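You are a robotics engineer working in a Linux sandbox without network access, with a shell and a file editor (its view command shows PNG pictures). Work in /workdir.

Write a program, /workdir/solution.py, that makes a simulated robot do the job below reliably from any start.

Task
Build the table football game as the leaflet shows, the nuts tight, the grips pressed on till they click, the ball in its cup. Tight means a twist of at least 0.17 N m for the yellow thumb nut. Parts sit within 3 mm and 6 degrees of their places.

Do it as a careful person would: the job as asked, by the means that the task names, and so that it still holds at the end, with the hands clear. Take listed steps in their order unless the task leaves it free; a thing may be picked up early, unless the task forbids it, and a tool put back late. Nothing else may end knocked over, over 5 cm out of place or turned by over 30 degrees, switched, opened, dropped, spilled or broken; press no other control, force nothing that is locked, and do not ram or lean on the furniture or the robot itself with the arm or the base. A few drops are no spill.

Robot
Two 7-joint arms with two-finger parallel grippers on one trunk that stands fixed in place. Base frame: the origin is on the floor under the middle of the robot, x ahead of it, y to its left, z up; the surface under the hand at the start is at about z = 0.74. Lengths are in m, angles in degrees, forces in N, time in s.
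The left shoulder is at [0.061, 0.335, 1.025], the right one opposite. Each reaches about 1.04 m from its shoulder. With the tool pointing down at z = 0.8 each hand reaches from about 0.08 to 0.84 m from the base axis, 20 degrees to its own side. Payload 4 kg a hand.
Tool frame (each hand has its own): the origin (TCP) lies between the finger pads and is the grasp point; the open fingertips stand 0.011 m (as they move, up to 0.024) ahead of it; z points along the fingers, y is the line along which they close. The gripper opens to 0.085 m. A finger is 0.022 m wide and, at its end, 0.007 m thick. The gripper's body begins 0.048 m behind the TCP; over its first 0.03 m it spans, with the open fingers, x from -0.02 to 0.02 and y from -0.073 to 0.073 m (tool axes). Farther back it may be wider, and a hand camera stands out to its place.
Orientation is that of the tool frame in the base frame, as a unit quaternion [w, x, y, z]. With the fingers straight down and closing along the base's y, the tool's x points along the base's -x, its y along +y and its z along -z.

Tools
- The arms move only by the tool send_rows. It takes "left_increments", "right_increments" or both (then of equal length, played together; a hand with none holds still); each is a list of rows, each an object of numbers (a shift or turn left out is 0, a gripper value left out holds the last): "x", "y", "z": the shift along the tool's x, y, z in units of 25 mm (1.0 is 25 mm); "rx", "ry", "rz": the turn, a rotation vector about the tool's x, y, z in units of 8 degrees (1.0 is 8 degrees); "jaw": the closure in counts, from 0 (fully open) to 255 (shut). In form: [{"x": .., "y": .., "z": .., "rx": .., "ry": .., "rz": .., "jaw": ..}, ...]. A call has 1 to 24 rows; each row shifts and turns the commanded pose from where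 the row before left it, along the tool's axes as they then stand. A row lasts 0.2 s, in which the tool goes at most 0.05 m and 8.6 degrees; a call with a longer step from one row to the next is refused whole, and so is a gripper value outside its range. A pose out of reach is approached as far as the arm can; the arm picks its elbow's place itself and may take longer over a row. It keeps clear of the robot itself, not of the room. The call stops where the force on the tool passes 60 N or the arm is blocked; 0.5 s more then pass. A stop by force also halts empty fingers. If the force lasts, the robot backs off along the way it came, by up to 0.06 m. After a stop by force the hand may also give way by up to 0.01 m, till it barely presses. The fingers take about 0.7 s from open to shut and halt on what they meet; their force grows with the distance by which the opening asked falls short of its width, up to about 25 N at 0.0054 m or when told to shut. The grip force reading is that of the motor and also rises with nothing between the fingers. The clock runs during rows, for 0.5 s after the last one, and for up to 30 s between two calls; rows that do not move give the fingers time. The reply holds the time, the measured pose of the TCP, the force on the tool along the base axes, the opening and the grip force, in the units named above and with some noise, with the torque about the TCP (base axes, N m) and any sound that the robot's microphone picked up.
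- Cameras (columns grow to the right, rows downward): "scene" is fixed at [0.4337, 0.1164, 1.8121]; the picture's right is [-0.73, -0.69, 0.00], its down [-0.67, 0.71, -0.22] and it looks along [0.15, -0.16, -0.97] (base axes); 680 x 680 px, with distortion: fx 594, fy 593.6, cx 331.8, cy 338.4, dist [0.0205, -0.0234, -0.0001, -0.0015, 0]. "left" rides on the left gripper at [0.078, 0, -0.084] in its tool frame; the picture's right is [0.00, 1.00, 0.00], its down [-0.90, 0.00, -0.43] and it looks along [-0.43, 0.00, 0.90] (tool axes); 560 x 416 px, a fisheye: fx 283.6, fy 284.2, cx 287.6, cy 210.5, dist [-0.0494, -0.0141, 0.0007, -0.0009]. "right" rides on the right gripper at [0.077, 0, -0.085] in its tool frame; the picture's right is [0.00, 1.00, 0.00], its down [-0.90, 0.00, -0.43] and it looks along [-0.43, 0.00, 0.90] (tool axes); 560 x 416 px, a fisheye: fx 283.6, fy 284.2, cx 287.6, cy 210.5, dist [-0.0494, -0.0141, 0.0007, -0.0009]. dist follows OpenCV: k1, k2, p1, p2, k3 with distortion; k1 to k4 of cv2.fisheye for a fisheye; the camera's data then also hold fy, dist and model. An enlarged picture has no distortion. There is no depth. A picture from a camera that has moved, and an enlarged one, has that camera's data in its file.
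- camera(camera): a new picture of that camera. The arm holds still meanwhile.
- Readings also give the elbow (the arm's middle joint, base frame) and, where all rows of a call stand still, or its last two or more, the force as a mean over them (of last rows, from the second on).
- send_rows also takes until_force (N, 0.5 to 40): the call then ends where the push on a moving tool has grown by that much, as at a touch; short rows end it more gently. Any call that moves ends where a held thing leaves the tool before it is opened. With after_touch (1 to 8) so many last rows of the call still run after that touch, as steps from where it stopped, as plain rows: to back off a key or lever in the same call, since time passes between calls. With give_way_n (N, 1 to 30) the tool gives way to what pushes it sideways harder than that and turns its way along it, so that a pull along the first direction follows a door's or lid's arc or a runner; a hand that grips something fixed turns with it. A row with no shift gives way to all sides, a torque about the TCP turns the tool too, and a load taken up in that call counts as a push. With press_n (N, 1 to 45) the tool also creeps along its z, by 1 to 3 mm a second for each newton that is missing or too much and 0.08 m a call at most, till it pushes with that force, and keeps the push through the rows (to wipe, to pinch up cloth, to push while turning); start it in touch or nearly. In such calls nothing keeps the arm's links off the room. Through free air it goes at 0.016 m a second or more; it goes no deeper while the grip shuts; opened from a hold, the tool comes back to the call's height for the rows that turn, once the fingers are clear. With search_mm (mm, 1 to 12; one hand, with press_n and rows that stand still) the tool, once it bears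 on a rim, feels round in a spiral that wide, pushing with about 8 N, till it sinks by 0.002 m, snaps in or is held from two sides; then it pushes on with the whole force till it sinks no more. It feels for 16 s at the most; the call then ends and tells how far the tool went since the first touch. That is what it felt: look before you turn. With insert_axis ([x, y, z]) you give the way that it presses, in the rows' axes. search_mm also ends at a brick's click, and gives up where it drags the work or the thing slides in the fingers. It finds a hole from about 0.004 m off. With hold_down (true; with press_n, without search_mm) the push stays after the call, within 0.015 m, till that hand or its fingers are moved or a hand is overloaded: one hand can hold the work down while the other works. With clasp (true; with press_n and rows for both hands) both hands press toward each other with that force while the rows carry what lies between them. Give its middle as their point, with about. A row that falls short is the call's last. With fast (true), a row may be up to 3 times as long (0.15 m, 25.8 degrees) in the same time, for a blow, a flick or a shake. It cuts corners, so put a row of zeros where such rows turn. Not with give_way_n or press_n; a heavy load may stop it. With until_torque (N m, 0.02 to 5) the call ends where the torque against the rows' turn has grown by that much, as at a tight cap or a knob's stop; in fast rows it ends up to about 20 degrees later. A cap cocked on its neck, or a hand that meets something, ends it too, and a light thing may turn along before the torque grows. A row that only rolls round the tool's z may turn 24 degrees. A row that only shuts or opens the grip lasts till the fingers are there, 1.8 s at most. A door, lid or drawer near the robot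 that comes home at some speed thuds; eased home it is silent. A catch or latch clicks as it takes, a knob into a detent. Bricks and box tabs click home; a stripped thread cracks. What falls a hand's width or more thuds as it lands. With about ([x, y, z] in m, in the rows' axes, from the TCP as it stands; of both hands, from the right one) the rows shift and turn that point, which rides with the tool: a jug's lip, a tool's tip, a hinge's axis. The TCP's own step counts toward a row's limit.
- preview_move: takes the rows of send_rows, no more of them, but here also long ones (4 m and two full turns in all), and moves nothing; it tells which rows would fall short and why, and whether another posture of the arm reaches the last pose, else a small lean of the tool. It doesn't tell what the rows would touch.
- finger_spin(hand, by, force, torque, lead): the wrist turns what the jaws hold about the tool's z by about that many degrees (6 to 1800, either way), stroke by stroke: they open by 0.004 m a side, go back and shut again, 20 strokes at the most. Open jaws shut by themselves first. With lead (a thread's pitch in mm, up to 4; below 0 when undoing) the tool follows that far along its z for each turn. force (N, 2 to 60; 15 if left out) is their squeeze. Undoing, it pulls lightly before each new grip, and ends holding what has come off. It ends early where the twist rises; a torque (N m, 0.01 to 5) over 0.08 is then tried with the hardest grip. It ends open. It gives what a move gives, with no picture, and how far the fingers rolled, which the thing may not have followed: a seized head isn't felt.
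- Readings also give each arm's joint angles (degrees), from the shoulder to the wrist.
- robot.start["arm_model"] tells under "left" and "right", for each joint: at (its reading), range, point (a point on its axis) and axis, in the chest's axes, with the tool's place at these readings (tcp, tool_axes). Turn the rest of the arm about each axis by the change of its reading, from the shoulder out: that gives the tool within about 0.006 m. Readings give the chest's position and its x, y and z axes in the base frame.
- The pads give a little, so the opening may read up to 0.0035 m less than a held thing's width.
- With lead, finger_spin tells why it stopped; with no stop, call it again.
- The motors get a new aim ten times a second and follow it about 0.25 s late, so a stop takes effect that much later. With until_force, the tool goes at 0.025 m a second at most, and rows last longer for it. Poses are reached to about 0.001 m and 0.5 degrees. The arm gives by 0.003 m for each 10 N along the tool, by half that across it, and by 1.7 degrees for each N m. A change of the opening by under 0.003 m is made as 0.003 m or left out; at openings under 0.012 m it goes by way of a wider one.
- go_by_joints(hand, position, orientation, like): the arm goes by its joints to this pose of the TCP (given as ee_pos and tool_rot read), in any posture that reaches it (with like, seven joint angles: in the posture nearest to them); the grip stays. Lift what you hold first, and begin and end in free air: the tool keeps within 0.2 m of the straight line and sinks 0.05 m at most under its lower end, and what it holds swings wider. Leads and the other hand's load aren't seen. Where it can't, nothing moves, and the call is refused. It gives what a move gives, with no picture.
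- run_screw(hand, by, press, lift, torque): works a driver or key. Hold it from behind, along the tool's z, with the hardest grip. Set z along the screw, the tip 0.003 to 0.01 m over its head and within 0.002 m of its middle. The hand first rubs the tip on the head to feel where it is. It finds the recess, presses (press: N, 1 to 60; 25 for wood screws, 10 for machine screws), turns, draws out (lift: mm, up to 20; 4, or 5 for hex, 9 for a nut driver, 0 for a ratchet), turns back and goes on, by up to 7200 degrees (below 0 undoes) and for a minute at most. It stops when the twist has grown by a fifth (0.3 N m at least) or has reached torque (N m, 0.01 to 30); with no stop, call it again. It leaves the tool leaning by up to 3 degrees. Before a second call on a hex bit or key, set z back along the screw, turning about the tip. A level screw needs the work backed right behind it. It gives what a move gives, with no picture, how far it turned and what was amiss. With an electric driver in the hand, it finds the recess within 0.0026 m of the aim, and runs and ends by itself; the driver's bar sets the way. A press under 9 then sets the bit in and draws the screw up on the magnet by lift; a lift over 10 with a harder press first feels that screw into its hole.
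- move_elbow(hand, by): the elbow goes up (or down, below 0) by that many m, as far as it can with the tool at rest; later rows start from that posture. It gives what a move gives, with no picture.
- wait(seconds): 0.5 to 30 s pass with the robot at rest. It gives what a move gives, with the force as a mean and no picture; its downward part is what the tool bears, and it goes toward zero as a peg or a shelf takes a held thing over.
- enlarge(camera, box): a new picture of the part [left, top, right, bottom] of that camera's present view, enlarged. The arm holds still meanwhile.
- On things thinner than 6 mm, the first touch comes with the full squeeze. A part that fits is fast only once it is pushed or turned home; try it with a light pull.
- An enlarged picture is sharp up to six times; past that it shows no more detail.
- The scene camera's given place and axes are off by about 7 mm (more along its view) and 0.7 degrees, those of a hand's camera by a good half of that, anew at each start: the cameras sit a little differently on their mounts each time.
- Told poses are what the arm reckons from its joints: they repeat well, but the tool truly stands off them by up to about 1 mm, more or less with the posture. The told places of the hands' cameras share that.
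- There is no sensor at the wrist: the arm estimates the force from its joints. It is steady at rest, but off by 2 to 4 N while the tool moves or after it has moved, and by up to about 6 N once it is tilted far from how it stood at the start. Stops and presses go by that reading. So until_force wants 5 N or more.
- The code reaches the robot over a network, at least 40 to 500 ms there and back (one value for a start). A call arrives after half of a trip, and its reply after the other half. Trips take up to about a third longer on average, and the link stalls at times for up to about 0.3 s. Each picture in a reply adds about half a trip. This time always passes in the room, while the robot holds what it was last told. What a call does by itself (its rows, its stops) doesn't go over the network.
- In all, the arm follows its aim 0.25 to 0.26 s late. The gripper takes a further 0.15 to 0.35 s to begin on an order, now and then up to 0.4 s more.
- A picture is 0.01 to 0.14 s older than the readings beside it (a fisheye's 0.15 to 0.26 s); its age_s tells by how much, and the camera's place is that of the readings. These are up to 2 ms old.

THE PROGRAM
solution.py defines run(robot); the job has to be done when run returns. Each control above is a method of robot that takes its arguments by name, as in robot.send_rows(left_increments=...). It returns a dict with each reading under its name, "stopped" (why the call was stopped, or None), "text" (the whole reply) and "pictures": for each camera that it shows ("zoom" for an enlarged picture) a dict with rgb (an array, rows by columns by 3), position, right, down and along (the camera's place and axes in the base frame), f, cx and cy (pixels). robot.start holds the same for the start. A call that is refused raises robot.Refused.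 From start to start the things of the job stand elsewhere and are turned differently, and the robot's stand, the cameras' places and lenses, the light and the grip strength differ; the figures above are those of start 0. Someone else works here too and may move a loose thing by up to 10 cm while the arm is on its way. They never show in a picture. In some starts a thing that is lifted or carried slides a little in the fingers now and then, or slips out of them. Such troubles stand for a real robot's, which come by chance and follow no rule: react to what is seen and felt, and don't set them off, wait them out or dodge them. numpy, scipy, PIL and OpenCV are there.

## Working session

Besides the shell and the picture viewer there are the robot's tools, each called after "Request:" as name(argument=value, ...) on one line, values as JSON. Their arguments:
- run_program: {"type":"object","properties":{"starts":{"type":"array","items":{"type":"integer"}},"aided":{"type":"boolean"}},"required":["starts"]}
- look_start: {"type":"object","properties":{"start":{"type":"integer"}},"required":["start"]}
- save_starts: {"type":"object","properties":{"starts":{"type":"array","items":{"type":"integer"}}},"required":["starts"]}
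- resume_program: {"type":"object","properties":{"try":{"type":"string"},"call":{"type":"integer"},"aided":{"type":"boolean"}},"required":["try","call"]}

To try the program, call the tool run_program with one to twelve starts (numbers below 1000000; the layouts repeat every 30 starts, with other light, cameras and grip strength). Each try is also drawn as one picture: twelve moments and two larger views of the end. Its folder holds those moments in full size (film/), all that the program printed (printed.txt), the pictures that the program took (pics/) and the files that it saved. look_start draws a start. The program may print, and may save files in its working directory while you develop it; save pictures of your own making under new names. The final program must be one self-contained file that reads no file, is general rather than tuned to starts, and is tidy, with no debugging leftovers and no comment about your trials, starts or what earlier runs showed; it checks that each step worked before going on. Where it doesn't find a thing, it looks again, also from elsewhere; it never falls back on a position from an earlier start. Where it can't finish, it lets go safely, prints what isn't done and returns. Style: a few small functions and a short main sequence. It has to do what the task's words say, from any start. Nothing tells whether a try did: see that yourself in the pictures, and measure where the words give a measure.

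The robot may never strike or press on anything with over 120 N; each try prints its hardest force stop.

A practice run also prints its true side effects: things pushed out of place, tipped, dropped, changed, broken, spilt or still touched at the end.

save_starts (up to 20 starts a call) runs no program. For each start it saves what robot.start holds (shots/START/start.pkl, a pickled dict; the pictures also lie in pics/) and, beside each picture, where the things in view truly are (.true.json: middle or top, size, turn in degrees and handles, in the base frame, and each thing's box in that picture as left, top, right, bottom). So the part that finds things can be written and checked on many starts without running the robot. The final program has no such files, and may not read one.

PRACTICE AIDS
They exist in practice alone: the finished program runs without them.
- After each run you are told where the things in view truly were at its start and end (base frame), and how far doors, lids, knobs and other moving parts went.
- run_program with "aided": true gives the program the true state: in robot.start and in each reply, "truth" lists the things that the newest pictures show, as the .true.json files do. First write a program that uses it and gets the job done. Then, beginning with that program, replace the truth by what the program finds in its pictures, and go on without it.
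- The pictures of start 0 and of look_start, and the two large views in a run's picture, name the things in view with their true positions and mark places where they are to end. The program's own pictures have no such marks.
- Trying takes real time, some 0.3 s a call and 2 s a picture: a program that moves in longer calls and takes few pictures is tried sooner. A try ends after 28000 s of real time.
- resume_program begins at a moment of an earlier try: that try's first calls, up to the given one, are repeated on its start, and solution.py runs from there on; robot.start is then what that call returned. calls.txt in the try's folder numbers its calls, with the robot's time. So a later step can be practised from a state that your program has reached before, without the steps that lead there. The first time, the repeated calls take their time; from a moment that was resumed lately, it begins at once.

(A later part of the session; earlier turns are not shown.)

```bash
cd /workdir/dev; cat b_vision.py d_find.py
```

```text
# ---------------------------------------------------------------- pictures and model fitting

COLOURS = ["table", "red", "blue", "green", "yellow", "dark", "white", "wood", "brown", "hidden"]


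def tint(rgb, colour):
    """How much each pixel is of this colour: about 1 if it is, about 0 on the table."""
    r, g, b = np.moveaxis(rgb, -1, 0)
    total = r + g + b + 0.12
    if colour == "red":
        return np.clip(3.0 * (r - g - np.maximum(g - b, 0)) / total, 0, 1)
    if colour == "blue":
        return np.clip(4.5 * (b - np.maximum(r, g)) / total, 0, 1)
    if colour == "green":
        return np.clip(5.0 * (g - np.maximum(r, b)) / total, 0, 1)
    if colour == "yellow":
        return np.clip(4.0 * (np.minimum(r, g) - b) / total, 0, 1)
    if colour == "wood":
        return np.clip(7.0 * (np.minimum(r, 1.2 * g) - b) / total, 0, 1)
    if colour == "brown":
        return np.clip(8.0 * (r - b) / total, 0, 1) * np.clip(3.0 * (0.95 - g), 0, 1)
    if colour == "table":
        return np.clip(2.0 - 60.0 * (rgb.max(-1) - rgb.min(-1)) / total, 0, 1) * (total > 1.3)
    if colour == "white":
        return np.clip(1.5 - 4.0 * (rgb.max(-1) - rgb.min(-1)) / total, 0, 1) * np.clip(total - 0.5, 0, 1)
    return np.clip(0.9 - 1.1 * rgb.max(-1) + np.clip(5.0 * (b - r) / total, -0.3, 0.4), 0, 1)


class View:
    """An enlarged picture, in units of the table's colour, with its camera's pose."""

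    def __init__(self, picture, balance, mount, blind=()):
        self.rgb = (picture["rgb"] / balance).astype(np.float32)
        self.focal, self.centre = picture["f"], np.array([picture["cx"], picture["cy"]])
        self.pose = camera_pose(picture) @ mount
        self.blind = list(blind)
        self.rgb /= np.percentile(self.rgb.mean(2)[self.draw([]) == 0], 80)

    def project(self, points):
        local = apply(inv(self.pose), points)
        return local[..., :2] / np.maximum(local[..., 2:], 0.01) * self.focal + self.centre

    def ground(self, pixels, height):
        """Where these pixels' rays meet a level plane."""
        flat = (np.asarray(pixels, float) - self.centre) / self.focal
        rays = np.concatenate([flat, np.ones_like(flat[..., :1])], -1) @ self.pose[:3, :3].T
        return self.pose[:3, 3] + rays * (height - self.pose[2, 3]) / np.minimum(rays[..., 2:], -0.01)

    def draw(self, solids):
        """A picture of colour numbers, higher solids over lower ones."""
        labels = np.zeros(self.rgb.shape[:2], np.uint8)
        for colour, corners in sorted(list(solids) + self.blind, key=lambda solid: solid[1][:, 2].max()):
            hull = cv2.convexHull(np.clip(self.project(corners) * 8, -1e5, 1e5).astype(np.int32))
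            cv2.fillConvexPoly(labels, hull, COLOURS.index(colour), shift=3)
        return labels

    def outline(self, solids, around=()):
        """Points on the visible colour borders of the solids, their normals in the picture and colours."""
        labels = self.draw(list(solids) + list(around))
        points, normals, colours = [], [], []
        for colour, corners in solids:
            pixels = self.project(corners)
            ring = cv2.convexHull(pixels.astype(np.float32), returnPoints=False)[:, 0]
            sides = pixels[np.roll(ring, -1)] - pixels[ring]
            lengths = np.linalg.norm(sides, axis=1) + 1e-9
            ends = np.cumsum(lengths)
            along = np.arange(min(2, ends[-1] / 2), ends[-1], max(4, ends[-1] / 600))
            side = np.searchsorted(ends, along)
            part = (1 - (ends[side] - along) / lengths[side])[:, None]
            points.append(corners[ring[side]] * (1 - part) + corners[np.roll(ring, -1)[side]] * part)
            normals.append(sides[side, ::-1] * [1, -1] / lengths[side, None])
            colours.append(np.full(len(side), COLOURS.index(colour)))
        points, normals, colours = map(np.concatenate, (points, normals, colours))
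        pixels = self.project(points)
        inner, outer, further = (sample(labels, pixels + normals * reach, cv2.INTER_NEAREST)
                                 for reach in (-1.0, 2.0, 4.0))
        hidden = COLOURS.index("hidden")
        keep = (inner == colours) & (outer != colours) & (colours != hidden) & (further != hidden)
        keep &= ((pixels > 4) & (pixels < np.array(labels.shape[::-1]) - 5)).all(1)
        return points[keep], normals[keep], colours[keep]

    def edges(self, points, normals, colours, reach):
        """How far along its normal the picture has each border, and whether it has one."""
        steps = np.arange(-reach - 3, reach + 4)
        strips = sample(self.rgb, self.project(points)[:, None] + normals[:, None] * steps[:, None])
        match = np.zeros(strips.shape[:2])
        for number in np.unique(colours):
            match[colours == number] = tint(strips[colours == number], COLOURS[number])
        drop = np.maximum(match[:, :-4], match[:, 1:-3]) - np.minimum(match[:, 3:-1], match[:, 4:])
        places = steps[2:-2]
        best = np.argmax(drop * (1 - 0.3 * np.abs(places) / (reach + 1)), 1)
        slope = np.linalg.norm(strips[:, 3:-1] - strips[:, 1:-3], axis=2)
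        weight = slope ** 3 * (np.abs(places - places[best, None]) <= 2) * (drop > 0.5 * drop.max(1)[:, None]) + 1e-12
        return weight @ places / weight.sum(1), drop[np.arange(len(best)), best] > 0.25

    def agreement(self, solids, around=()):
        """The share of the solids' outline that lies on an edge of the picture."""
        points, normals, colours = self.outline(solids, around)
        if len(points) == 0:
            return 0.0
        reach = 0.0006 * self.focal / np.median(apply(inv(self.pose), points)[:, 2])
        miss, found = self.edges(points, normals, colours, int(2 * reach) + 2)
        return np.mean(found / (1 + (miss / reach) ** 4))


def table_colour(view):
    """The commonest hue among the brighter pixels that look at the table."""
    places = np.mgrid[0.46:0.86:0.005, -0.6:0.75:0.005, TABLE:1:1].reshape(3, -1).T
    pixels = view.project(places)
    colours = sample(view.rgb, pixels[((pixels > 0) & (pixels < len(view.rgb) - 1)).all(1)]) + 1e-3
    colours = colours[(colours[:, 1] > np.percentile(colours[:, 1], 40)) & (colours.max(1) < 0.99 * view.rgb.max())]
    hues = colours / colours[:, 1:2]
    hue = np.median(hues, 0)
    for reach in (0.15, 0.08, 0.04):
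        hue = hues[np.linalg.norm(hues - hue, axis=1) < reach].mean(0)
    return hue


def camera_pose(picture):
    pose = shift(*picture["position"])
    pose[:3, :3] = Rotation.from_matrix(np.c_[picture["right"], picture["down"], picture["along"]]).as_matrix()
    return pose


def sample(image, pixels, mode=cv2.INTER_LINEAR):
    grid = pixels.reshape(len(pixels), -1, 2).astype(np.float32)
    values = cv2.remap(image, grid, None, mode, borderMode=cv2.BORDER_REPLICATE)
    return values.reshape(pixels.shape[:-1] + image.shape[2:])


def placed(solids, pose):
    return [(colour, apply(pose, corners)) for colour, corners in solids]


def corners_of(solids):
    return np.vstack([corners for _, corners in solids])


def masked(solids):
    return [("hidden", corners) for _, corners in solids]


def nudge(change):
    return shift(*change[:3]) @ turn(*np.degrees(change[3:6]))


def fit(views, solids, guess, freedom, around=(), search=0.006, mount_freedom=None):
    """The pose near the guess at which the solids' outline lies on the pictures' edges.

    freedom says how far the pose may stray along and about its own axes (mm, degrees). Gives the
    pose, the share of the outline that was found, and the shift of the camera if that is let free.
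    """
    units = np.repeat([1e-3, np.pi / 180], 3)
    stiffness = 1 / (np.r_[freedom, mount_freedom or [1e-6] * 6] * np.tile(units, 2)) ** 2
    change, told, share = np.zeros(12), [view.pose for view in views], 0.0
    for stage in (1, 0.7, 0.4, 0.2, 0.1, 0.1):
        pose = guess @ nudge(change)
        slopes, misses, reaches, total = [], [], [], 0
        for view, camera in zip(views, told):
            view.pose = camera @ nudge(change[6:])
            points, normals, colours = view.outline(placed(solids, pose), around)
            total += len(points)
            if len(points) == 0:
                continue
            seen = apply(inv(view.pose), points)
            reach = int(np.clip(stage * search * view.focal / np.median(seen[:, 2]), 3, 60))
            miss, found = view.edges(points, normals, colours, reach)
            pull = np.c_[normals, -(normals * seen[:, :2]).sum(1) / seen[:, 2]] * view.focal / seen[:, 2:]
            own = pull @ (inv(pose) @ view.pose)[:3, :3].T
            slope = np.c_[own, np.cross(apply(inv(pose), points), own), -pull, -np.cross(seen, pull)]
            slopes.append(slope[found]), misses.append(miss[found]), reaches.append(np.full(found.sum(), reach))
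        if sum(map(len, misses)) < 8:
            return guess, 0.0, np.eye(4)
        slope, miss, reach = map(np.concatenate, (slopes, misses, reaches))
        step = np.zeros(12)
        for softness in (1.0, 0.6, 0.4, 0.3, 0.3):
            weight = 0.4 / (1 + ((miss - slope @ step) / (softness * reach)) ** 2) ** 2
            step = np.linalg.solve(slope.T * weight @ slope + np.diag(stiffness),
                                   slope.T * weight @ miss - stiffness * change)
        change += step
        share = np.sum(np.abs(miss - slope @ step) < 0.6 * reach) / total
    return guess @ nudge(change), share, nudge(change[6:])


# ---------------------------------------------------------------- finding things

CELL = 0.002


def footprint(solids, low, size):
    """The height of the solids over each cell of a grid."""
    heights = np.zeros(size, np.float32)
    for _, corners in sorted(solids, key=lambda solid: solid[1][:, 2].max()):
        cells = np.round((corners[:, :2] - low)[:, ::-1] / CELL * 8).astype(np.int32)
        cv2.fillConvexPoly(heights, cv2.convexHull(cells), corners[:, 2].max(), shift=3)
    return heights


def radius(solids):
    return np.linalg.norm(corners_of(solids)[:, :2], axis=1).max()


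def stamp(solids, yaw):
    """The cells that the solids cover when turned, round their origin."""
    half = int(radius(solids) / CELL) + 5
    return (footprint(placed(solids, shift(z=1) @ turn(z=yaw)), -half * CELL, (2 * half + 1,) * 2) > 0).astype(np.uint8)


def grown(grid, by):
    return cv2.dilate(grid, cv2.getStructuringElement(cv2.MORPH_ELLIPSE, (2 * round(by / CELL) + 1,) * 2))


def clearance(free):
    """How far each cell is from the nearest that isn't free."""
    return cv2.distanceTransform(np.uint8(free), cv2.DIST_L2, 3) * CELL


class Plan:
    """What several views show of a rectangle of the table, as seen from straight above."""

    def __init__(self, views, low, high, known=()):
        self.views, self.low, self.known = views, np.array(low, float), known
        self.grid = np.stack(np.meshgrid(*(np.arange(a, b, CELL) for a, b in zip(low, high)), indexing="ij"), -1)
        self.size = self.grid.shape[:2]
        self.layers = {}

    def layer(self, colour, height):
        """How much each cell is of this colour at this height, where nothing known hides it; steep views count most."""
        if (colour, height) not in self.layers:
            points = np.dstack([self.grid, np.full(self.size, height)])
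            higher = [("hidden", np.maximum(corners, [-9, -9, height])) for _, corners in self.known if corners[:, 2].max() > height]
            total, weights = 0.0, 1e-9
            for view in self.views:
                mask = cv2.erode((view.draw(higher) == 0).astype(np.float32), None, iterations=3)
                pixels, rays = view.project(points), view.pose[:3, 3] - points
                seen = sample(mask, pixels) * ((pixels > 0) & (pixels < len(mask) - 1)).all(-1)
                weight = seen * (rays[..., 2] / np.linalg.norm(rays, axis=2)) ** 10
                total, weights = total + weight * tint(sample(view.rgb, pixels), colour), weights + weight
            self.layers[colour, height] = (total / weights).astype(np.float32)
        return self.layers[colour, height]

    def matches(self, part, lie, height, allowed, count):
        """The likeliest poses of a part that lies so on a top of this height, by how its colours fit from above."""
        shape = placed(part.shape, lie)
        colours = {colour for colour, _ in shape} - {"hidden", "wood", "white"} or {"white"}
        yaws = np.arange(0, 360, np.clip(0.3 / radius(shape), 2, 15))
        scores = np.zeros((len(yaws),) + self.size, np.float32)
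        for colour in colours:
            solids = [solid for solid in shape if solid[0] == colour]
            level = np.median([0.8 * corners[:, 2].max() + 0.2 * corners[:, 2].min() for _, corners in solids])
            layer = self.layer(colour, round(height + level, 3))
            for score, yaw in zip(scores, yaws):
                inside = stamp(solids, yaw)
                ring = grown(inside, 0.006) - inside
                score += cv2.filter2D(layer, -1, inside / inside.sum() - ring / ring.sum()) / len(colours)
        best, poses = scores.max(0) * allowed, []
        while len(poses) < count and best.max() > 0.15:
            cell = np.unravel_index(best.argmax(), self.size)
            poses.append(shift(*self.grid[cell], height) @ turn(z=yaws[scores[:, cell[0], cell[1]].argmax()]) @ lie)
            hull = [("hidden", corners_of(placed(part.shape, poses[-1])))]
            best[grown(footprint(hull, self.low, self.size), 0.008) > 0] = 0
        return poses


def likeness(views, solids, around):
    """How well the views agree with the solids: their colour inside the outline, another just outside."""
    inside, outside = [[0.0]], [[0.0]]
    for view in views:
        labels = view.draw(list(solids) + list(around))
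        own = np.where(view.draw(solids) == labels, labels, 0) * (view.draw(around) != labels)
        rim = cv2.dilate(own, None, iterations=4) * (view.draw(solids) == 0) * (labels != COLOURS.index("hidden"))
        for number in set(np.unique(own)) - {0, COLOURS.index("hidden")}:
            inside.append(tint(view.rgb[own == number], COLOURS[number]))
            outside.append(tint(view.rgb[(rim == number) & (labels != number)], COLOURS[number]))
    return np.concatenate(inside).mean() - np.concatenate(outside).mean()


FLAT, ROUND, LOOSE = [6, 6, 0.01, 0.01, 0.01, 8], [6, 6, 0.01, 0.01, 0.01, 0.01], [6, 6, 8, 12, 12, 8]


def settle(part, views, guesses, around, freedom=FLAT, search=0.008, turns=None):
    """Fit the part at each guess, also turned where it might be mistaken; gives qualities and poses, the best first."""
    results, turns = [(0.0, None)], turns or {"goal": 4, "rack": 4, "grip": 2, "nut": 2}.get(part.kind, 1)
    for guess in guesses:
        corners = corners_of(placed(part.shape, guess))
        middle = shift(*(corners.min(0) + corners.max(0)) / 2)
        own = inv(middle) @ guess
        for spin in spins(360 // turns):
            pose, share, _ = fit(views, placed(part.shape, own), middle @ spin, freedom, around, search)
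            results.append((share * likeness(views, placed(part.shape, pose @ own), around), pose @ own))
    return sorted(results, key=lambda result: -result[0])
```

```bash
cd /workdir/dev; sed -n 1,290p e_shop.py
```

```text
# ---------------------------------------------------------------- the work table

WIDE = [90, 0, 470, 380]
LOW, HIGH = np.array([0.28, -0.76]), np.array([1.06, 0.88])
SIZE = tuple(np.ceil((HIGH - LOW) / CELL).astype(int))
CLEAR, UNDER = TABLE + 0.115, TABLE + 0.04


class Shop:
    """The arms, the parts and what is known of where they are."""

    def __init__(self, robot):
        self.robot = robot
        self.arms = {side: Arm(robot, side) for side in ("left", "right")}
        self.parts = kit()
        self.cabinet, self.rack = Part("cabinet", cabinet_shape()), Part("rack", rack_shape())
        self.top, self.backdrop = None, np.zeros(SIZE, np.float32)
        self.retries = 0
        self.stock()

    def stock(self):
        """The rack's shape takes in what is still in it."""
        self.rack.shape = rack_shape() + [solid for part in self.parts if part.berth is not None for solid in placed(part.shape, part.berth)]

    def loose(self):
        return [part for part in self.parts if part.seat is None and part.berth is None]

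    def solids(self, *but):
        return [solid for part in [self.cabinet, self.rack] + self.loose() if part not in but for solid in part.solids()]

    def heights(self, *but):
        return np.maximum(footprint(self.solids(*but), LOW, SIZE), self.backdrop)

    def use(self, side):
        """The arm on that side, with the other one out of its way."""
        for arm in self.arms.values():
            if arm.side != side:
                park(arm)
        return self.arms[side]

    def variation(self):
        """Between -1 and 1, and different after each mishap, so that a new look is taken from elsewhere."""
        return wrap(0.76 * self.retries, 2.0)


def cells(points):
    return tuple(np.clip(np.round((np.asarray(points)[..., :2] - LOW) / CELL).astype(int), 0, np.array(SIZE) - 1).T)


def overhead(arm, pose):
    """The pose raised till hand and load clear everything, and drawn in till the arm reaches it."""
    lowest = apply(pose, hand_points(0))[:, 2].min()
    if arm.load:
        lowest = min(lowest, corners_of(placed(arm.load.shape, pose @ arm.held))[:, 2].min())
    raised = shift(z=max(0, CLEAR - lowest + (steepness(pose) / 2500 if arm.load else 0.05))) @ pose
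    options = (shift(*part * (arm.shoulder - pose[:3, 3])[:2]) @ raised for part in np.arange(0, 0.4, 0.01))
    return next((option for option in options if arm.posture(option, 16, 2) is not None), raised)


def travel(arm, target):
    """Go to a pose; unless it is close by, over the top of everything."""
    distance, angle = gap(arm.aim, target)
    over = [overhead(arm, pose) for pose in (arm.aim, target) if distance > 0.012 or angle > 8]
    if over and arm.load is None and abs(arm.joints[2] + 20) > 25 and arm.posture(over[1], 0, 0) is not None:
        arm.move(over[0])
        over = [] if arm.swing(over[1]) else over[1:]
    arm.move(*over, target)
    distance, angle = gap(arm.pose, target)
    show(arm, "SHORT", distance > 0.005 or angle > 2.5)
    if distance > 0.015 or angle > 6:
        arm.barred.append(target)
        raise Trouble(f"the {arm.side} hand doesn't get there")


def park(arm):
    rest = downward([0.38, 0.55 * arm.sign, 1.02])
    if gap(arm.pose, rest)[0] > 0.02:
        travel(arm, rest)


def sidestep(arm, count=1):
    """Move the camera a little, which also takes it out of a glare."""
    way = turn(z=70 * (1 - count))[:3, :3] @ (arm.aim[:3, 1] * [1, 1, 0])
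    travel(arm, overhead(arm, shift(*0.07 * way * np.sign(way @ (arm.shoulder - arm.aim[:3, 3]))) @ arm.aim))


def framing(arm, solids, margin):
    """The square of the hand camera's fisheye picture that holds these solids."""
    points = apply(inv(arm.pose @ arm.camera @ arm.mount), corners_of(solids))
    across = np.linalg.norm(points[:, :2], axis=1, keepdims=True) + 1e-9
    angle = np.arctan2(across, points[:, 2:])
    pixels = points[:, :2] / across * angle * (1 + arm.lens["dist"][0] * angle ** 2) * arm.lens["f"]
    pixels = np.clip(pixels + [arm.lens["cx"], arm.lens["cy"]], WIDE[:2], WIDE[2:])
    size = int(np.clip(np.ptp(pixels, axis=0).max() + 2 * margin, 130, 380))
    left, top = np.clip((pixels.min(0) + pixels.max(0) - size) // 2, WIDE[:2], np.subtract(WIDE[2:], size)).astype(int).tolist()
    return [left, top, left + size, top + size]


def look(arm, at=None, margin=25):
    """A view from the hand's camera: one enlarged on some solids, or a wide one in which the load counts as hidden."""
    picture = arm.robot.enlarge(camera=arm.side, box=framing(arm, at, margin) if at else WIDE)["pictures"]["zoom"]
    arm.pose = camera_pose(picture) @ inv(arm.camera)
    load = masked(placed(arm.load.shape, arm.held)) if arm.load and not at else []
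    return View(picture, arm.balance, arm.mount, placed(hand_shape(1000 * arm.opening) + load, arm.pose))


# ---------------------------------------------------------------- surveying and searching

NEEDED, SURE = {"goal": 0.25, "grip": 0.25, "ball": 0.25}, 0.4


def touches(solids, others):
    return (footprint(solids, LOW, SIZE) * footprint(others, LOW, SIZE)).any()


def locate(shop, part, plan, anyhow=False):
    """The quality and pose of the best match for the part where nothing else is known to be.

    It is sought standing on the table or, with anyhow, lying in any way on anything.
    """
    around, table = shop.solids(part), (plan.grid[..., 0] < 0.96) * (1 if shop.top is None else shop.top[cells(plan.grid)].T)
    tops = {TABLE: table * (grown(footprint(around, plan.low, plan.size), 0.004) == 0)}
    anyhow = anyhow and part.seats
    if anyhow:
        near = grown(footprint(shop.cabinet.solids() + shop.rack.solids(), plan.low, plan.size), 0.02) > 0
        tops.update({TABLE + height: near for height in ((0.012, 0.046, 0.062) if part.kind == "ball" else (0.012, 0.062, 0.076))})
    guesses = [guess for lie in (part.lies + part.hangs if anyhow else part.lies[:1]) for height, allowed in tops.items()
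               if allowed.any() for guess in plan.matches(part, lie, height, allowed, 2 if anyhow else 3)]
    results = settle(part, plan.views, guesses, around)
    leaning = [pose for _, pose in results[:5] if anyhow and pose is not None and touches(placed(part.shape, pose), around)]
    tilted = settle(part, plan.views, leaning, around, LOOSE, turns=1)
    log("locate", part.name, *results[:3], "tilted", *tilted[:2])
    quality, pose = results[0] if results[0][0] > 0.85 * tilted[0][0] else tilted[0]
    return quality, pose if quality > NEEDED.get(part.kind, 0.15) else None


def scan(shop, side):
    """Views of this arm's half of the table."""
    arm, views = shop.use(side), []
    arm.jaws(85)
    for x, y, lean in ((0.5, 0.47 + 0.05 * arm.sign, 0), (0.7, 0.42, -20), (0.7, 0.15, -20), (0.5, 0.12, 0)):
        travel(arm, overhead(arm, downward([x, y * arm.sign + 0.06 * shop.variation(), 1.0], 15 * shop.variation(), lean)))
        views.append(look(arm))
    return views


def calibrate(shop, arm, views, spot):
    """Find how the camera sits on its mount, from views of the cabinet with the hand turned."""
    views, pose, mount = list(views), shop.cabinet.pose, arm.mount
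    for aside, yaw in ((0, 120), (0, 30), (0, -60), (0.12, -120)):
        travel(arm, overhead(arm, downward(np.add(spot, [0, aside * arm.sign, 0]), yaw * arm.sign)))
        views.append(look(arm))
    for search in (0.012, 0.004):
        pose, share, change = fit(views, shop.cabinet.shape, pose, FLAT, shop.solids(shop.cabinet), search, [5, 5, 5, 0.5, 0.5, 0.5])
        mount = mount @ change
    log("calibrate", arm.side, share, pose, mount)
    if share > 0.85 * arm.fitness:
        shop.cabinet.pose, arm.mount, arm.fitness = pose, mount, share


def map_table(shop, plan):
    """Find the table's top and the things on it, and heights to keep over for what stands at its back."""
    bare = cv2.morphologyEx((plan.layer("table", TABLE) > 0.6).astype(np.uint8), cv2.MORPH_OPEN, np.ones((7, 7)))
    outline = max(cv2.findContours(bare, cv2.RETR_EXTERNAL, cv2.CHAIN_APPROX_SIMPLE)[0], key=cv2.contourArea)
    shop.top = cv2.fillConvexPoly(np.zeros_like(bare), np.round(cv2.boxPoints(cv2.minAreaRect(outline))).astype(np.int32), 1)
    for part in [shop.rack] + sorted(shop.loose(), key=lambda part: ["bar", "goal", "rail", "grip", "nut"].index(part.kind)):
        part.pose = locate(shop, part, plan)[1]
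    strange = (1 - bare) * shop.top * (plan.grid[..., 0] > 0.82) * (grown(shop.heights(), 0.02) == 0)
    strange = cv2.morphologyEx(strange, cv2.MORPH_OPEN, np.ones((15, 15)))
    shop.backdrop = strange * (TABLE + 0.02 + 1.5 * clearance(strange))


def survey(shop):
    """Tune both hands' cameras to the light and to their mounts, and map the table."""
    views = []
    for side in ("right", "left"):
        arm = shop.arms[side]
        arm.balance = np.ones(3)
        own = scan(shop, side)
        arm.balance = table_colour(own[1])
        for view in own:
            view.rgb /= arm.balance / arm.balance.mean()
        if shop.cabinet.pose is None:
            shop.cabinet.pose = locate(shop, shop.cabinet, Plan(own, (0.4, -0.3), (0.96, 0.4)))[1]
        need(shop.cabinet)
        calibrate(shop, arm, own, [0.6, 0.03, 0.95])
        views += own
    map_table(shop, Plan(views, LOW, HIGH))


def study(shop, part, near):
    """Look at a place from three sides; gives the quality and pose of the best match for the part there."""
    point, reach = np.clip(near[:2, 3], [0.42, -0.62], [0.92, 0.72]), 0.11 + radius(part.shape)
    arm, views = shop.use("left" if point[1] > 0 else "right"), []
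    bearing = np.degrees(np.arctan2(*(point - arm.shoulder[:2])[::-1]))
    square = placed([("hidden", np.array([[x, y, 0] for x in (-reach, reach) for y in (-reach, reach)]))], shift(*point, TABLE + 0.03))
    arm.jaws(85)
    for yaw in np.array([-100, 0, 100]) + 25 * shop.variation():
        poses = [shift(*point, TABLE) @ turn(z=bearing) @ turn(y=-lean) @ downward([0, 0, 0.17 + 0.3 * reach], yaw) @ shift(x=0.04)
                 for lean in range(0, 50, 8)]
        travel(arm, overhead(arm, next((pose for pose in poses if arm.posture(pose) is not None), poses[0])))
        views.append(look(arm, square, 0))
    return locate(shop, part, Plan(views, point - reach, point + reach, shop.solids()), anyhow=True)


def need(*things):
    for thing in things:
        if thing.pose is None:
            raise Trouble(f"the {thing.name} isn't found")


def review(shop):
    """Look over the table again, and search for what isn't where it should be: near there, or else anywhere."""
    views, things = scan(shop, "left") + scan(shop, "right"), [shop.cabinet, shop.rack] + shop.loose()
    for thing in things:
        quality = thing.pose is not None and settle(thing, views, [thing.pose], shop.solids(thing), turns=1)[0][0]
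        log("review", thing.name, quality)
        if quality < 0.25:
            thing.lose()
    for thing in (thing for thing in things if thing.pose is None):
        finds = [(0.0, None) if thing.last is None else study(shop, thing, thing.last)]
        if finds[0][0] < SURE and (guess := locate(shop, thing, Plan(views, LOW, HIGH, shop.solids()), anyhow=True)[1]) is not None:
            finds.append(study(shop, thing, guess))
        thing.pose = max(finds, key=lambda find: find[0])[1]


# ---------------------------------------------------------------- choosing grasps and places

class Room:
    """Rates poses of an arm by reach and by the room left round the fingers, which may reach under the rods."""

    def __init__(self, arm, shop, solids, care=1.0, back=0.09):
        low = [solid for solid in solids if solid[1][:, 2].min() < UNDER]
        maps = [np.maximum(np.maximum(footprint(some, LOW, SIZE), shop.backdrop), TABLE) for some in (low, solids)]
        self.layers = [(np.dstack([grown(heights, by) for heights in maps]), care * cost)
                       for by, cost in ((0, np.inf), (0.002, 6), (0.006, 2), (0.012, 0.5))]
        self.arm, self.back = arm, back

    def cost(self, tool, opening, steepest=STEEPEST):
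        if steepness(tool) > steepest:
            return np.inf
        points = apply(tool, hand_points(opening))
        under = cells(points) + ((points[:, 2] > UNDER) * 1,)
        cost = next((cost for layer, cost in self.layers if (layer[under] > points[:, 2]).any()), 0) + steepness(tool) / 30
        for pose, bend, margin in ((tool, 22, 8), (tool @ shift(z=-self.back), 10, 4), (shift(z=0.06) @ tool, 10, 4)):
            barred = any(np.less(gap(pose, other), (0.03, 20)).all() for other in self.arm.barred)
            if cost == np.inf or barred or (joints := self.arm.posture(pose, bend, margin)) is None:
                return np.inf
            cost += ((joints[6] / 150) ** 4 + (joints[5] / 110) ** 12 + (15 / joints[3]) ** 2) / 3
        return cost


def wide(grasp):
    """The opening with which a grasp is begun."""
    return 85 if grasp.width > 60 else grasp.width + 14


class Stop:
    """Poses in which a part may be taken or left, each with an effort; holds the best of them for each grasp."""

    def __init__(self, part, poses, rate):
        poses = [(effort, pose @ twist) for effort, pose in poses for twist in part.twists] or [(np.inf, np.eye(4))]
        table = np.array([[effort + rate(pose @ grasp.tool, grasp) for grasp in part.grasps] for effort, pose in poses])
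        self.costs, self.poses = table.min(0), [poses[index][1] for index in table.argmin(0)]

    def to(self, other):
        return (self.costs + other.costs).min()


def spots(shop, part, arm):
    """Places on the bare table within reach and out of the cabinet's way, the roomiest and nearest first."""
    inside, bare = clearance(shop.top), clearance(shop.heights(part) == 0)
    room = np.minimum(np.minimum(bare, inside + 0.012), np.minimum(clearance(1 - reserved(shop)) + 0.012, 0.04))
    room[(inside < 0.014) | (reserved(shop) > 0)] = 0
    grid = np.moveaxis(np.indices(SIZE), 0, -1) * CELL + LOW
    near = (np.linalg.norm(grid - arm.shoulder[:2], axis=2) < 0.67) * (grid[..., 1] * arm.sign > -0.05) * (np.abs(grid[..., 1]) < 0.6)
    distance, found = np.linalg.norm(grid - part.pose[:2, 3], axis=2), []
    lying = np.degrees(np.arctan2(part.pose[1, 0], part.pose[0, 0]))
    for yaw in np.arange(0, 180, 15) if part.kind == "rail" else lying + np.arange(0, 360, 45):
        around = cv2.erode(room, stamp(placed(part.shape, part.lies[0]), yaw))
        score = np.where(near & (around > 0.012), around - 0.04 * distance - 2e-5 * abs(wrap(yaw - lying, 180 if part.kind == "rail" else 360)), -np.inf)
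        cell = np.unravel_index(score.argmax(), SIZE)
        if np.isfinite(score[cell]):
            found.append((score[cell], shift(*grid[cell], TABLE) @ turn(z=yaw)))
    return [spot for _, spot in sorted(found, key=lambda spot: -spot[0])][:8]


def table_stops(shop, part, arm, lies):
```

```bash
cd /workdir/dev; sed -n 290,530p e_shop.py
```

```text
def table_stops(shop, part, arm, lies):
    room, places = Room(arm, shop, shop.solids(part)), spots(shop, part, arm)
    return [Stop(part, [(0.1 * rank, spot @ lie)], lambda tool, grasp: room.cost(tool, wide(grasp)))
            for lie in lies for rank, spot in enumerate(places)]


def route(shop, part, ends):
    """The first leg of the easiest way to one of the stops that ends(arm) gives, with rests on the table if need be.

    Gives the arm, the grasp, the part's poses at both ends of the leg and whether that is all of the way, or None.
    """
    for arm in sorted(shop.arms.values(), key=lambda arm: arm.side != part.side):
        room, goals = Room(arm, shop, shop.solids(part)), ends(arm)
        start = Stop(part, [(0, part.pose)], lambda tool, grasp: room.cost(tool, wide(grasp)))
        for lies in ((), part.lies[:1], part.lies) if start.costs.min() < np.inf else ():
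            stops = goals + (table_stops(shop, part, arm, lies) if lies else [])
            onward = [0 if stop in goals else np.inf for stop in stops]
            for _ in range(3):
                onward = [min([own] + [5 + stop.to(other) + rest for other, rest in zip(stops, onward)]) for stop, own in zip(stops, onward)]
            cost, stop = min(((start.to(stop) + rest, stop) for stop, rest in zip(stops, onward)), key=lambda way: way[0], default=(np.inf, None))
            if cost < np.inf:
                best = (start.costs + stop.costs).argmin()
                log("route", part.name, arm.side, cost, part.grasps[best].width, start.poses[best] @ part.grasps[best].tool, stop.poses[best] @ part.grasps[best].tool, stop in goals)
                return arm, part.grasps[best], start.poses[best], stop.poses[best], stop in goals
    return None


# ---------------------------------------------------------------- picking and putting

def upright_round(part):
    return part.kind == "ball" or part.kind == "nut" and abs(part.pose[2, 2]) > 0.95


def inspect(shop, arm, part):
    """Look closely at where the part lies, again from elsewhere while it is in doubt."""
    views = []
    for needed in (0.4, 0.25, 0.8 * NEEDED.get(part.kind, 0.15)):
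        if views:
            sidestep(arm, len(views))
        views.append(look(arm, part.solids()))
        results = settle(part, views, [part.pose], shop.solids(part), ROUND if upright_round(part) else FLAT, 0.005, 1 if upright_round(part) else None)
        quality, pose = results[0]
        log("inspect", part.name, quality, results[1][0], pose, gap(part.pose, pose) if pose is not None else None)
        if quality > needed:
            part.pose = pose
            return
    if shop.rack.pose is not None and gap(shop.rack.pose, part.pose)[0] < 0.12:
        shop.rack.lose()
    part.lose()
    raise Trouble(f"the {part.name} isn't where it was")


def sight_load(arm):
    """How well the load is seen in the fingers and how it has moved there; it is taken to have slid only if that is plain."""
    shape = placed(arm.load.shape, arm.held)
    view = look(arm, placed(shape, arm.pose), 35)
    seen = arm.pose @ shift(*np.median(arm.skews, 0))
    poses = [fit([view], shape, seen, freedom, search=0.005)[0] for freedom in ([2, 0.5] + [0.01] * 4, [4, 0.5, 3, 0.01, 4, 0.01])]
    shifted, slid = ((view.agreement(placed(shape, pose)), inv(seen) @ pose) for pose in poses)
    log("hold", arm.load.name, view.agreement(placed(shape, seen)), shifted[0], slid[0], shifted[1][:3, 3] * 1000, slid[1][:3, 3] * 1000, rotvec(slid[1])[1], true_hold(arm), np.median(arm.skews, 0) * 1000)
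    plain = slid[0] > shifted[0] + 0.1 and (abs(slid[1][2, 3]) > 0.0018 or abs(rotvec(slid[1])[1]) > 2.5)
    return slid if plain else shifted


def inspect_hold(arm, fresh=False):
    """Allow for where the load sits in the fingers. An offset that fresh grasps keep showing is the camera's own skew."""
    if arm.load.kind == "ball":
        return
    quality, change = sight_load(arm)
    if quality < 0.35:
        sidestep(arm)
        quality, change = sight_load(arm)
    distance, angle = gap(np.eye(4), change)
    if fresh and angle < 0.5:
        skew = np.median(arm.skews, 0)
        arm.skews.append(skew + change[:3, 3])
        change = shift(*skew - np.median(arm.skews, 0)) @ change
    if quality > 0.3:
        arm.held = change @ arm.held
    if quality <= 0.3 or distance > 0.005 or angle > 5:
        raise Trouble(f"the {arm.load.name} has slid in the fingers")


def grab(arm, part, grasp):
    """Go down over the part and shut the fingers on it."""
    tool = part.pose @ grasp.tool @ shift(z=-0.004 * (part.kind == "ball"))
    travel(arm, tool @ shift(z=-0.09))
    part.lose()
    arm.check(arm.move(tool, until_force=8), f"no way down to the {part.name}")
    arm.trim(tool)
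    if part.kind == "ball":
        arm.jaws(23)
        arm.move(arm.aim @ shift(z=0.008), step=0.001, until_force=5)
        show(arm, "rim")
    arm.jaws(0)
    log("grasp", part.name, arm.opening, grasp.width)
    if not -4.5 < 1000 * arm.opening - grasp.width < 2:
        raise Trouble(f"the fingers missed the {part.name}")
    held, centred = inv(arm.pose) @ part.last, inv(grasp.tool)
    arm.load, arm.held, arm.source = part, shift(held[0, 3] - centred[0, 3], 0, held[2, 3] - centred[2, 3]) @ centred, part.last


def pick(shop, arm, part, grasp, planned):
    """Lift the part; tells False, with nothing touched, if from close by it turns out to lie otherwise."""
    shop.use(arm.side).jaws(wide(grasp))
    travel(arm, planned @ grasp.tool @ shift(z=-0.09))
    part.pose = planned
    inspect(shop, arm, part)
    if gap(planned, part.pose)[1] > 20:
        return False
    grab(arm, part, grasp)
    arm.check(arm.move(shift(z=0.06) @ arm.aim), f"the {part.name} isn't lifted")
    inspect_hold(arm, fresh=True)
    return True


def release(arm, by=9):
    """Open the fingers by so many mm and draw them back."""
    part, arm.load = arm.load, None
    part.last = arm.pose @ arm.held
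    arm.jaws(1000 * arm.opening + (4 if part.kind == "ball" else by))
    arm.move(arm.aim @ shift(z=-0.06))


def touch_down(arm, pose):
    """Lower the load to a pose; tells whether it got there before it bore on something."""
    tool = pose @ inv(arm.held)
    travel(arm, shift(z=0.06) @ tool)
    arm.move(shift(z=-0.006) @ tool, until_force=6)
    show(arm, "set down")
    return arm.pose[2, 3] - tool[2, 3] < 0.005 + 0.04 * radius(arm.load.shape)


def set_down(arm, pose):
    part = arm.load
    if not touch_down(arm, pose):
        raise Trouble(f"something is in the way of the {part.name}")
    release(arm, 14)
    part.pose = pose


def lying_on(shop, area):
    """The loose parts that lie on these cells of the table, the tallest first."""
    parts = [part for part in shop.loose() if part.pose is not None and corners_of(part.solids())[:, 2].min() < TABLE + 0.005
             and (area * footprint(part.solids(), LOW, SIZE)).any()]
    return sorted(parts, key=lambda part: -corners_of(part.solids())[:, 2].max())


def aside(shop, part):
    return lambda arm: table_stops(shop, part, arm, part.lies[:1])


def over(shop, part, above):
    """The cells where other things reach higher than the part's foot: those clear above it, or the rest."""
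    foot, top = np.percentile(corners_of(part.solids())[:, 2], [0, 100])
    solids = [(colour, corners) for colour, corners in shop.solids(part)
              if corners[:, 2].max() > foot + 0.003 and (corners[:, 2].min() > top) == above]
    return footprint(solids, LOW, SIZE) > 0


def way_out(shop, part):
    """The shift along the ground that brings the part most into the open and into reach, or None."""
    walls, own = over(shop, part, False) | (shop.top == 0), np.argwhere(footprint(part.solids(), LOW, SIZE))
    room = np.minimum(clearance(~(walls | over(shop, part, True))), 0.045)

    def rate(way):
        under = cells(LOW + own * CELL + way[:2])
        far = min(np.linalg.norm((part.pose[:3, 3] + way - arm.shoulder)[:2]) for arm in shop.arms.values())
        return walls[under].sum(), room[under].min() - 0.1 * np.linalg.norm(way) - 0.5 * max(0, far - 0.68)

    (touching, score), best = rate(np.zeros(3)), None
    for spin in spins(15):
        for way in np.arange(0.008, 0.1, 0.004)[:, None] * spin[:3, 0]:
            hits, value = rate(way)
            if hits > touching:
                break
            if value > score + 0.001:
                score, best = value, way
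    return best


def slide_out(shop, part):
    """Press on a part that the fingers can't get round and slide it into the open; tells whether there was a way."""
    corners, way = corners_of(part.solids()), way_out(shop, part)
    if way is None or corners[:, 2].min() > TABLE + 0.016:
        return False
    point = np.r_[(corners.min(0) + corners.max(0))[:2] / 2 - 0.003 * way[:2] / np.linalg.norm(way), corners[:, 2].max()]
    options, bearing = [], np.degrees(np.arctan2(way[1], way[0]))
    for arm in shop.arms.values():
        room = Room(arm, shop, shop.solids(part))
        for aslant, lean, yaw in product(range(0, 360, 45), (0, 15, 25, 35), range(0, 360, 90)):
            tool = turn(z=bearing + aslant) @ turn(y=lean) @ downward([0, 0, 0], yaw)
            tips = apply(tool, corners_of(hand_shape(0)[:2]))
            tool = shift(*point - tips[tips[:, 2] < tips[:, 2].min() + 0.0003].mean(0)) @ tool
            options.append((room.cost(tool, 0) + room.cost(shift(*way) @ tool, 0) + aslant / 1e4, arm, tool))
    cost, arm, tool = min(options, key=lambda option: option[0])
    log("slide", part.name, way * 1000, cost, arm.side, tool)
    if cost == np.inf:
        return False
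    shop.use(arm.side).jaws(0)
    travel(arm, tool @ shift(z=-0.07))
    part.lose()
    arm.move(tool @ shift(z=0.004), until_force=5)
    show(arm, "pressed")
    arm.push(-0.002 * UP)
    show(arm, "pressed")
    arm.move(shift(*way) @ arm.aim, step=0.004, until_force=25)
    show(arm, "slid")
    arm.move(arm.aim @ shift(z=-0.07))
    part.pose = study(shop, part, shift(*way) @ part.last)[1]
    log("slid to", part.last, part.pose)
    need(part)
    return True


def unblock(shop, part):
    """Make room for the fingers: put a neighbour aside, or slide it or the part away; tells whether there was a way."""
    others = [other for other in lying_on(shop, grown(footprint(part.solids(), LOW, SIZE), 0.03)) if other is not part]
    for other in others:
        if route(shop, other, aside(shop, other)):
            set_down(*fetch(shop, other, aside(shop, other)))
            return True
    return any(slide_out(shop, thing) for thing in [part] + others)


def fetch(shop, part, ends):
    """Take the part in a grasp that suits one of the ends; gives the arm and the pose that it is bound for."""
    for _ in range(8):
        covered = (over(shop, part, True) * footprint(part.solids(), LOW, SIZE)).any()
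        leg = None if covered else route(shop, part, ends)
        if leg is None and not unblock(shop, part):
            break
        if leg is not None:
            arm, grasp, start, end, last = leg
            if pick(shop, arm, part, grasp, start):
                if last:
                    return arm, end
                set_down(arm, end)
    part.lose()
    raise Trouble(f"no way is found to move the {part.name}")
```

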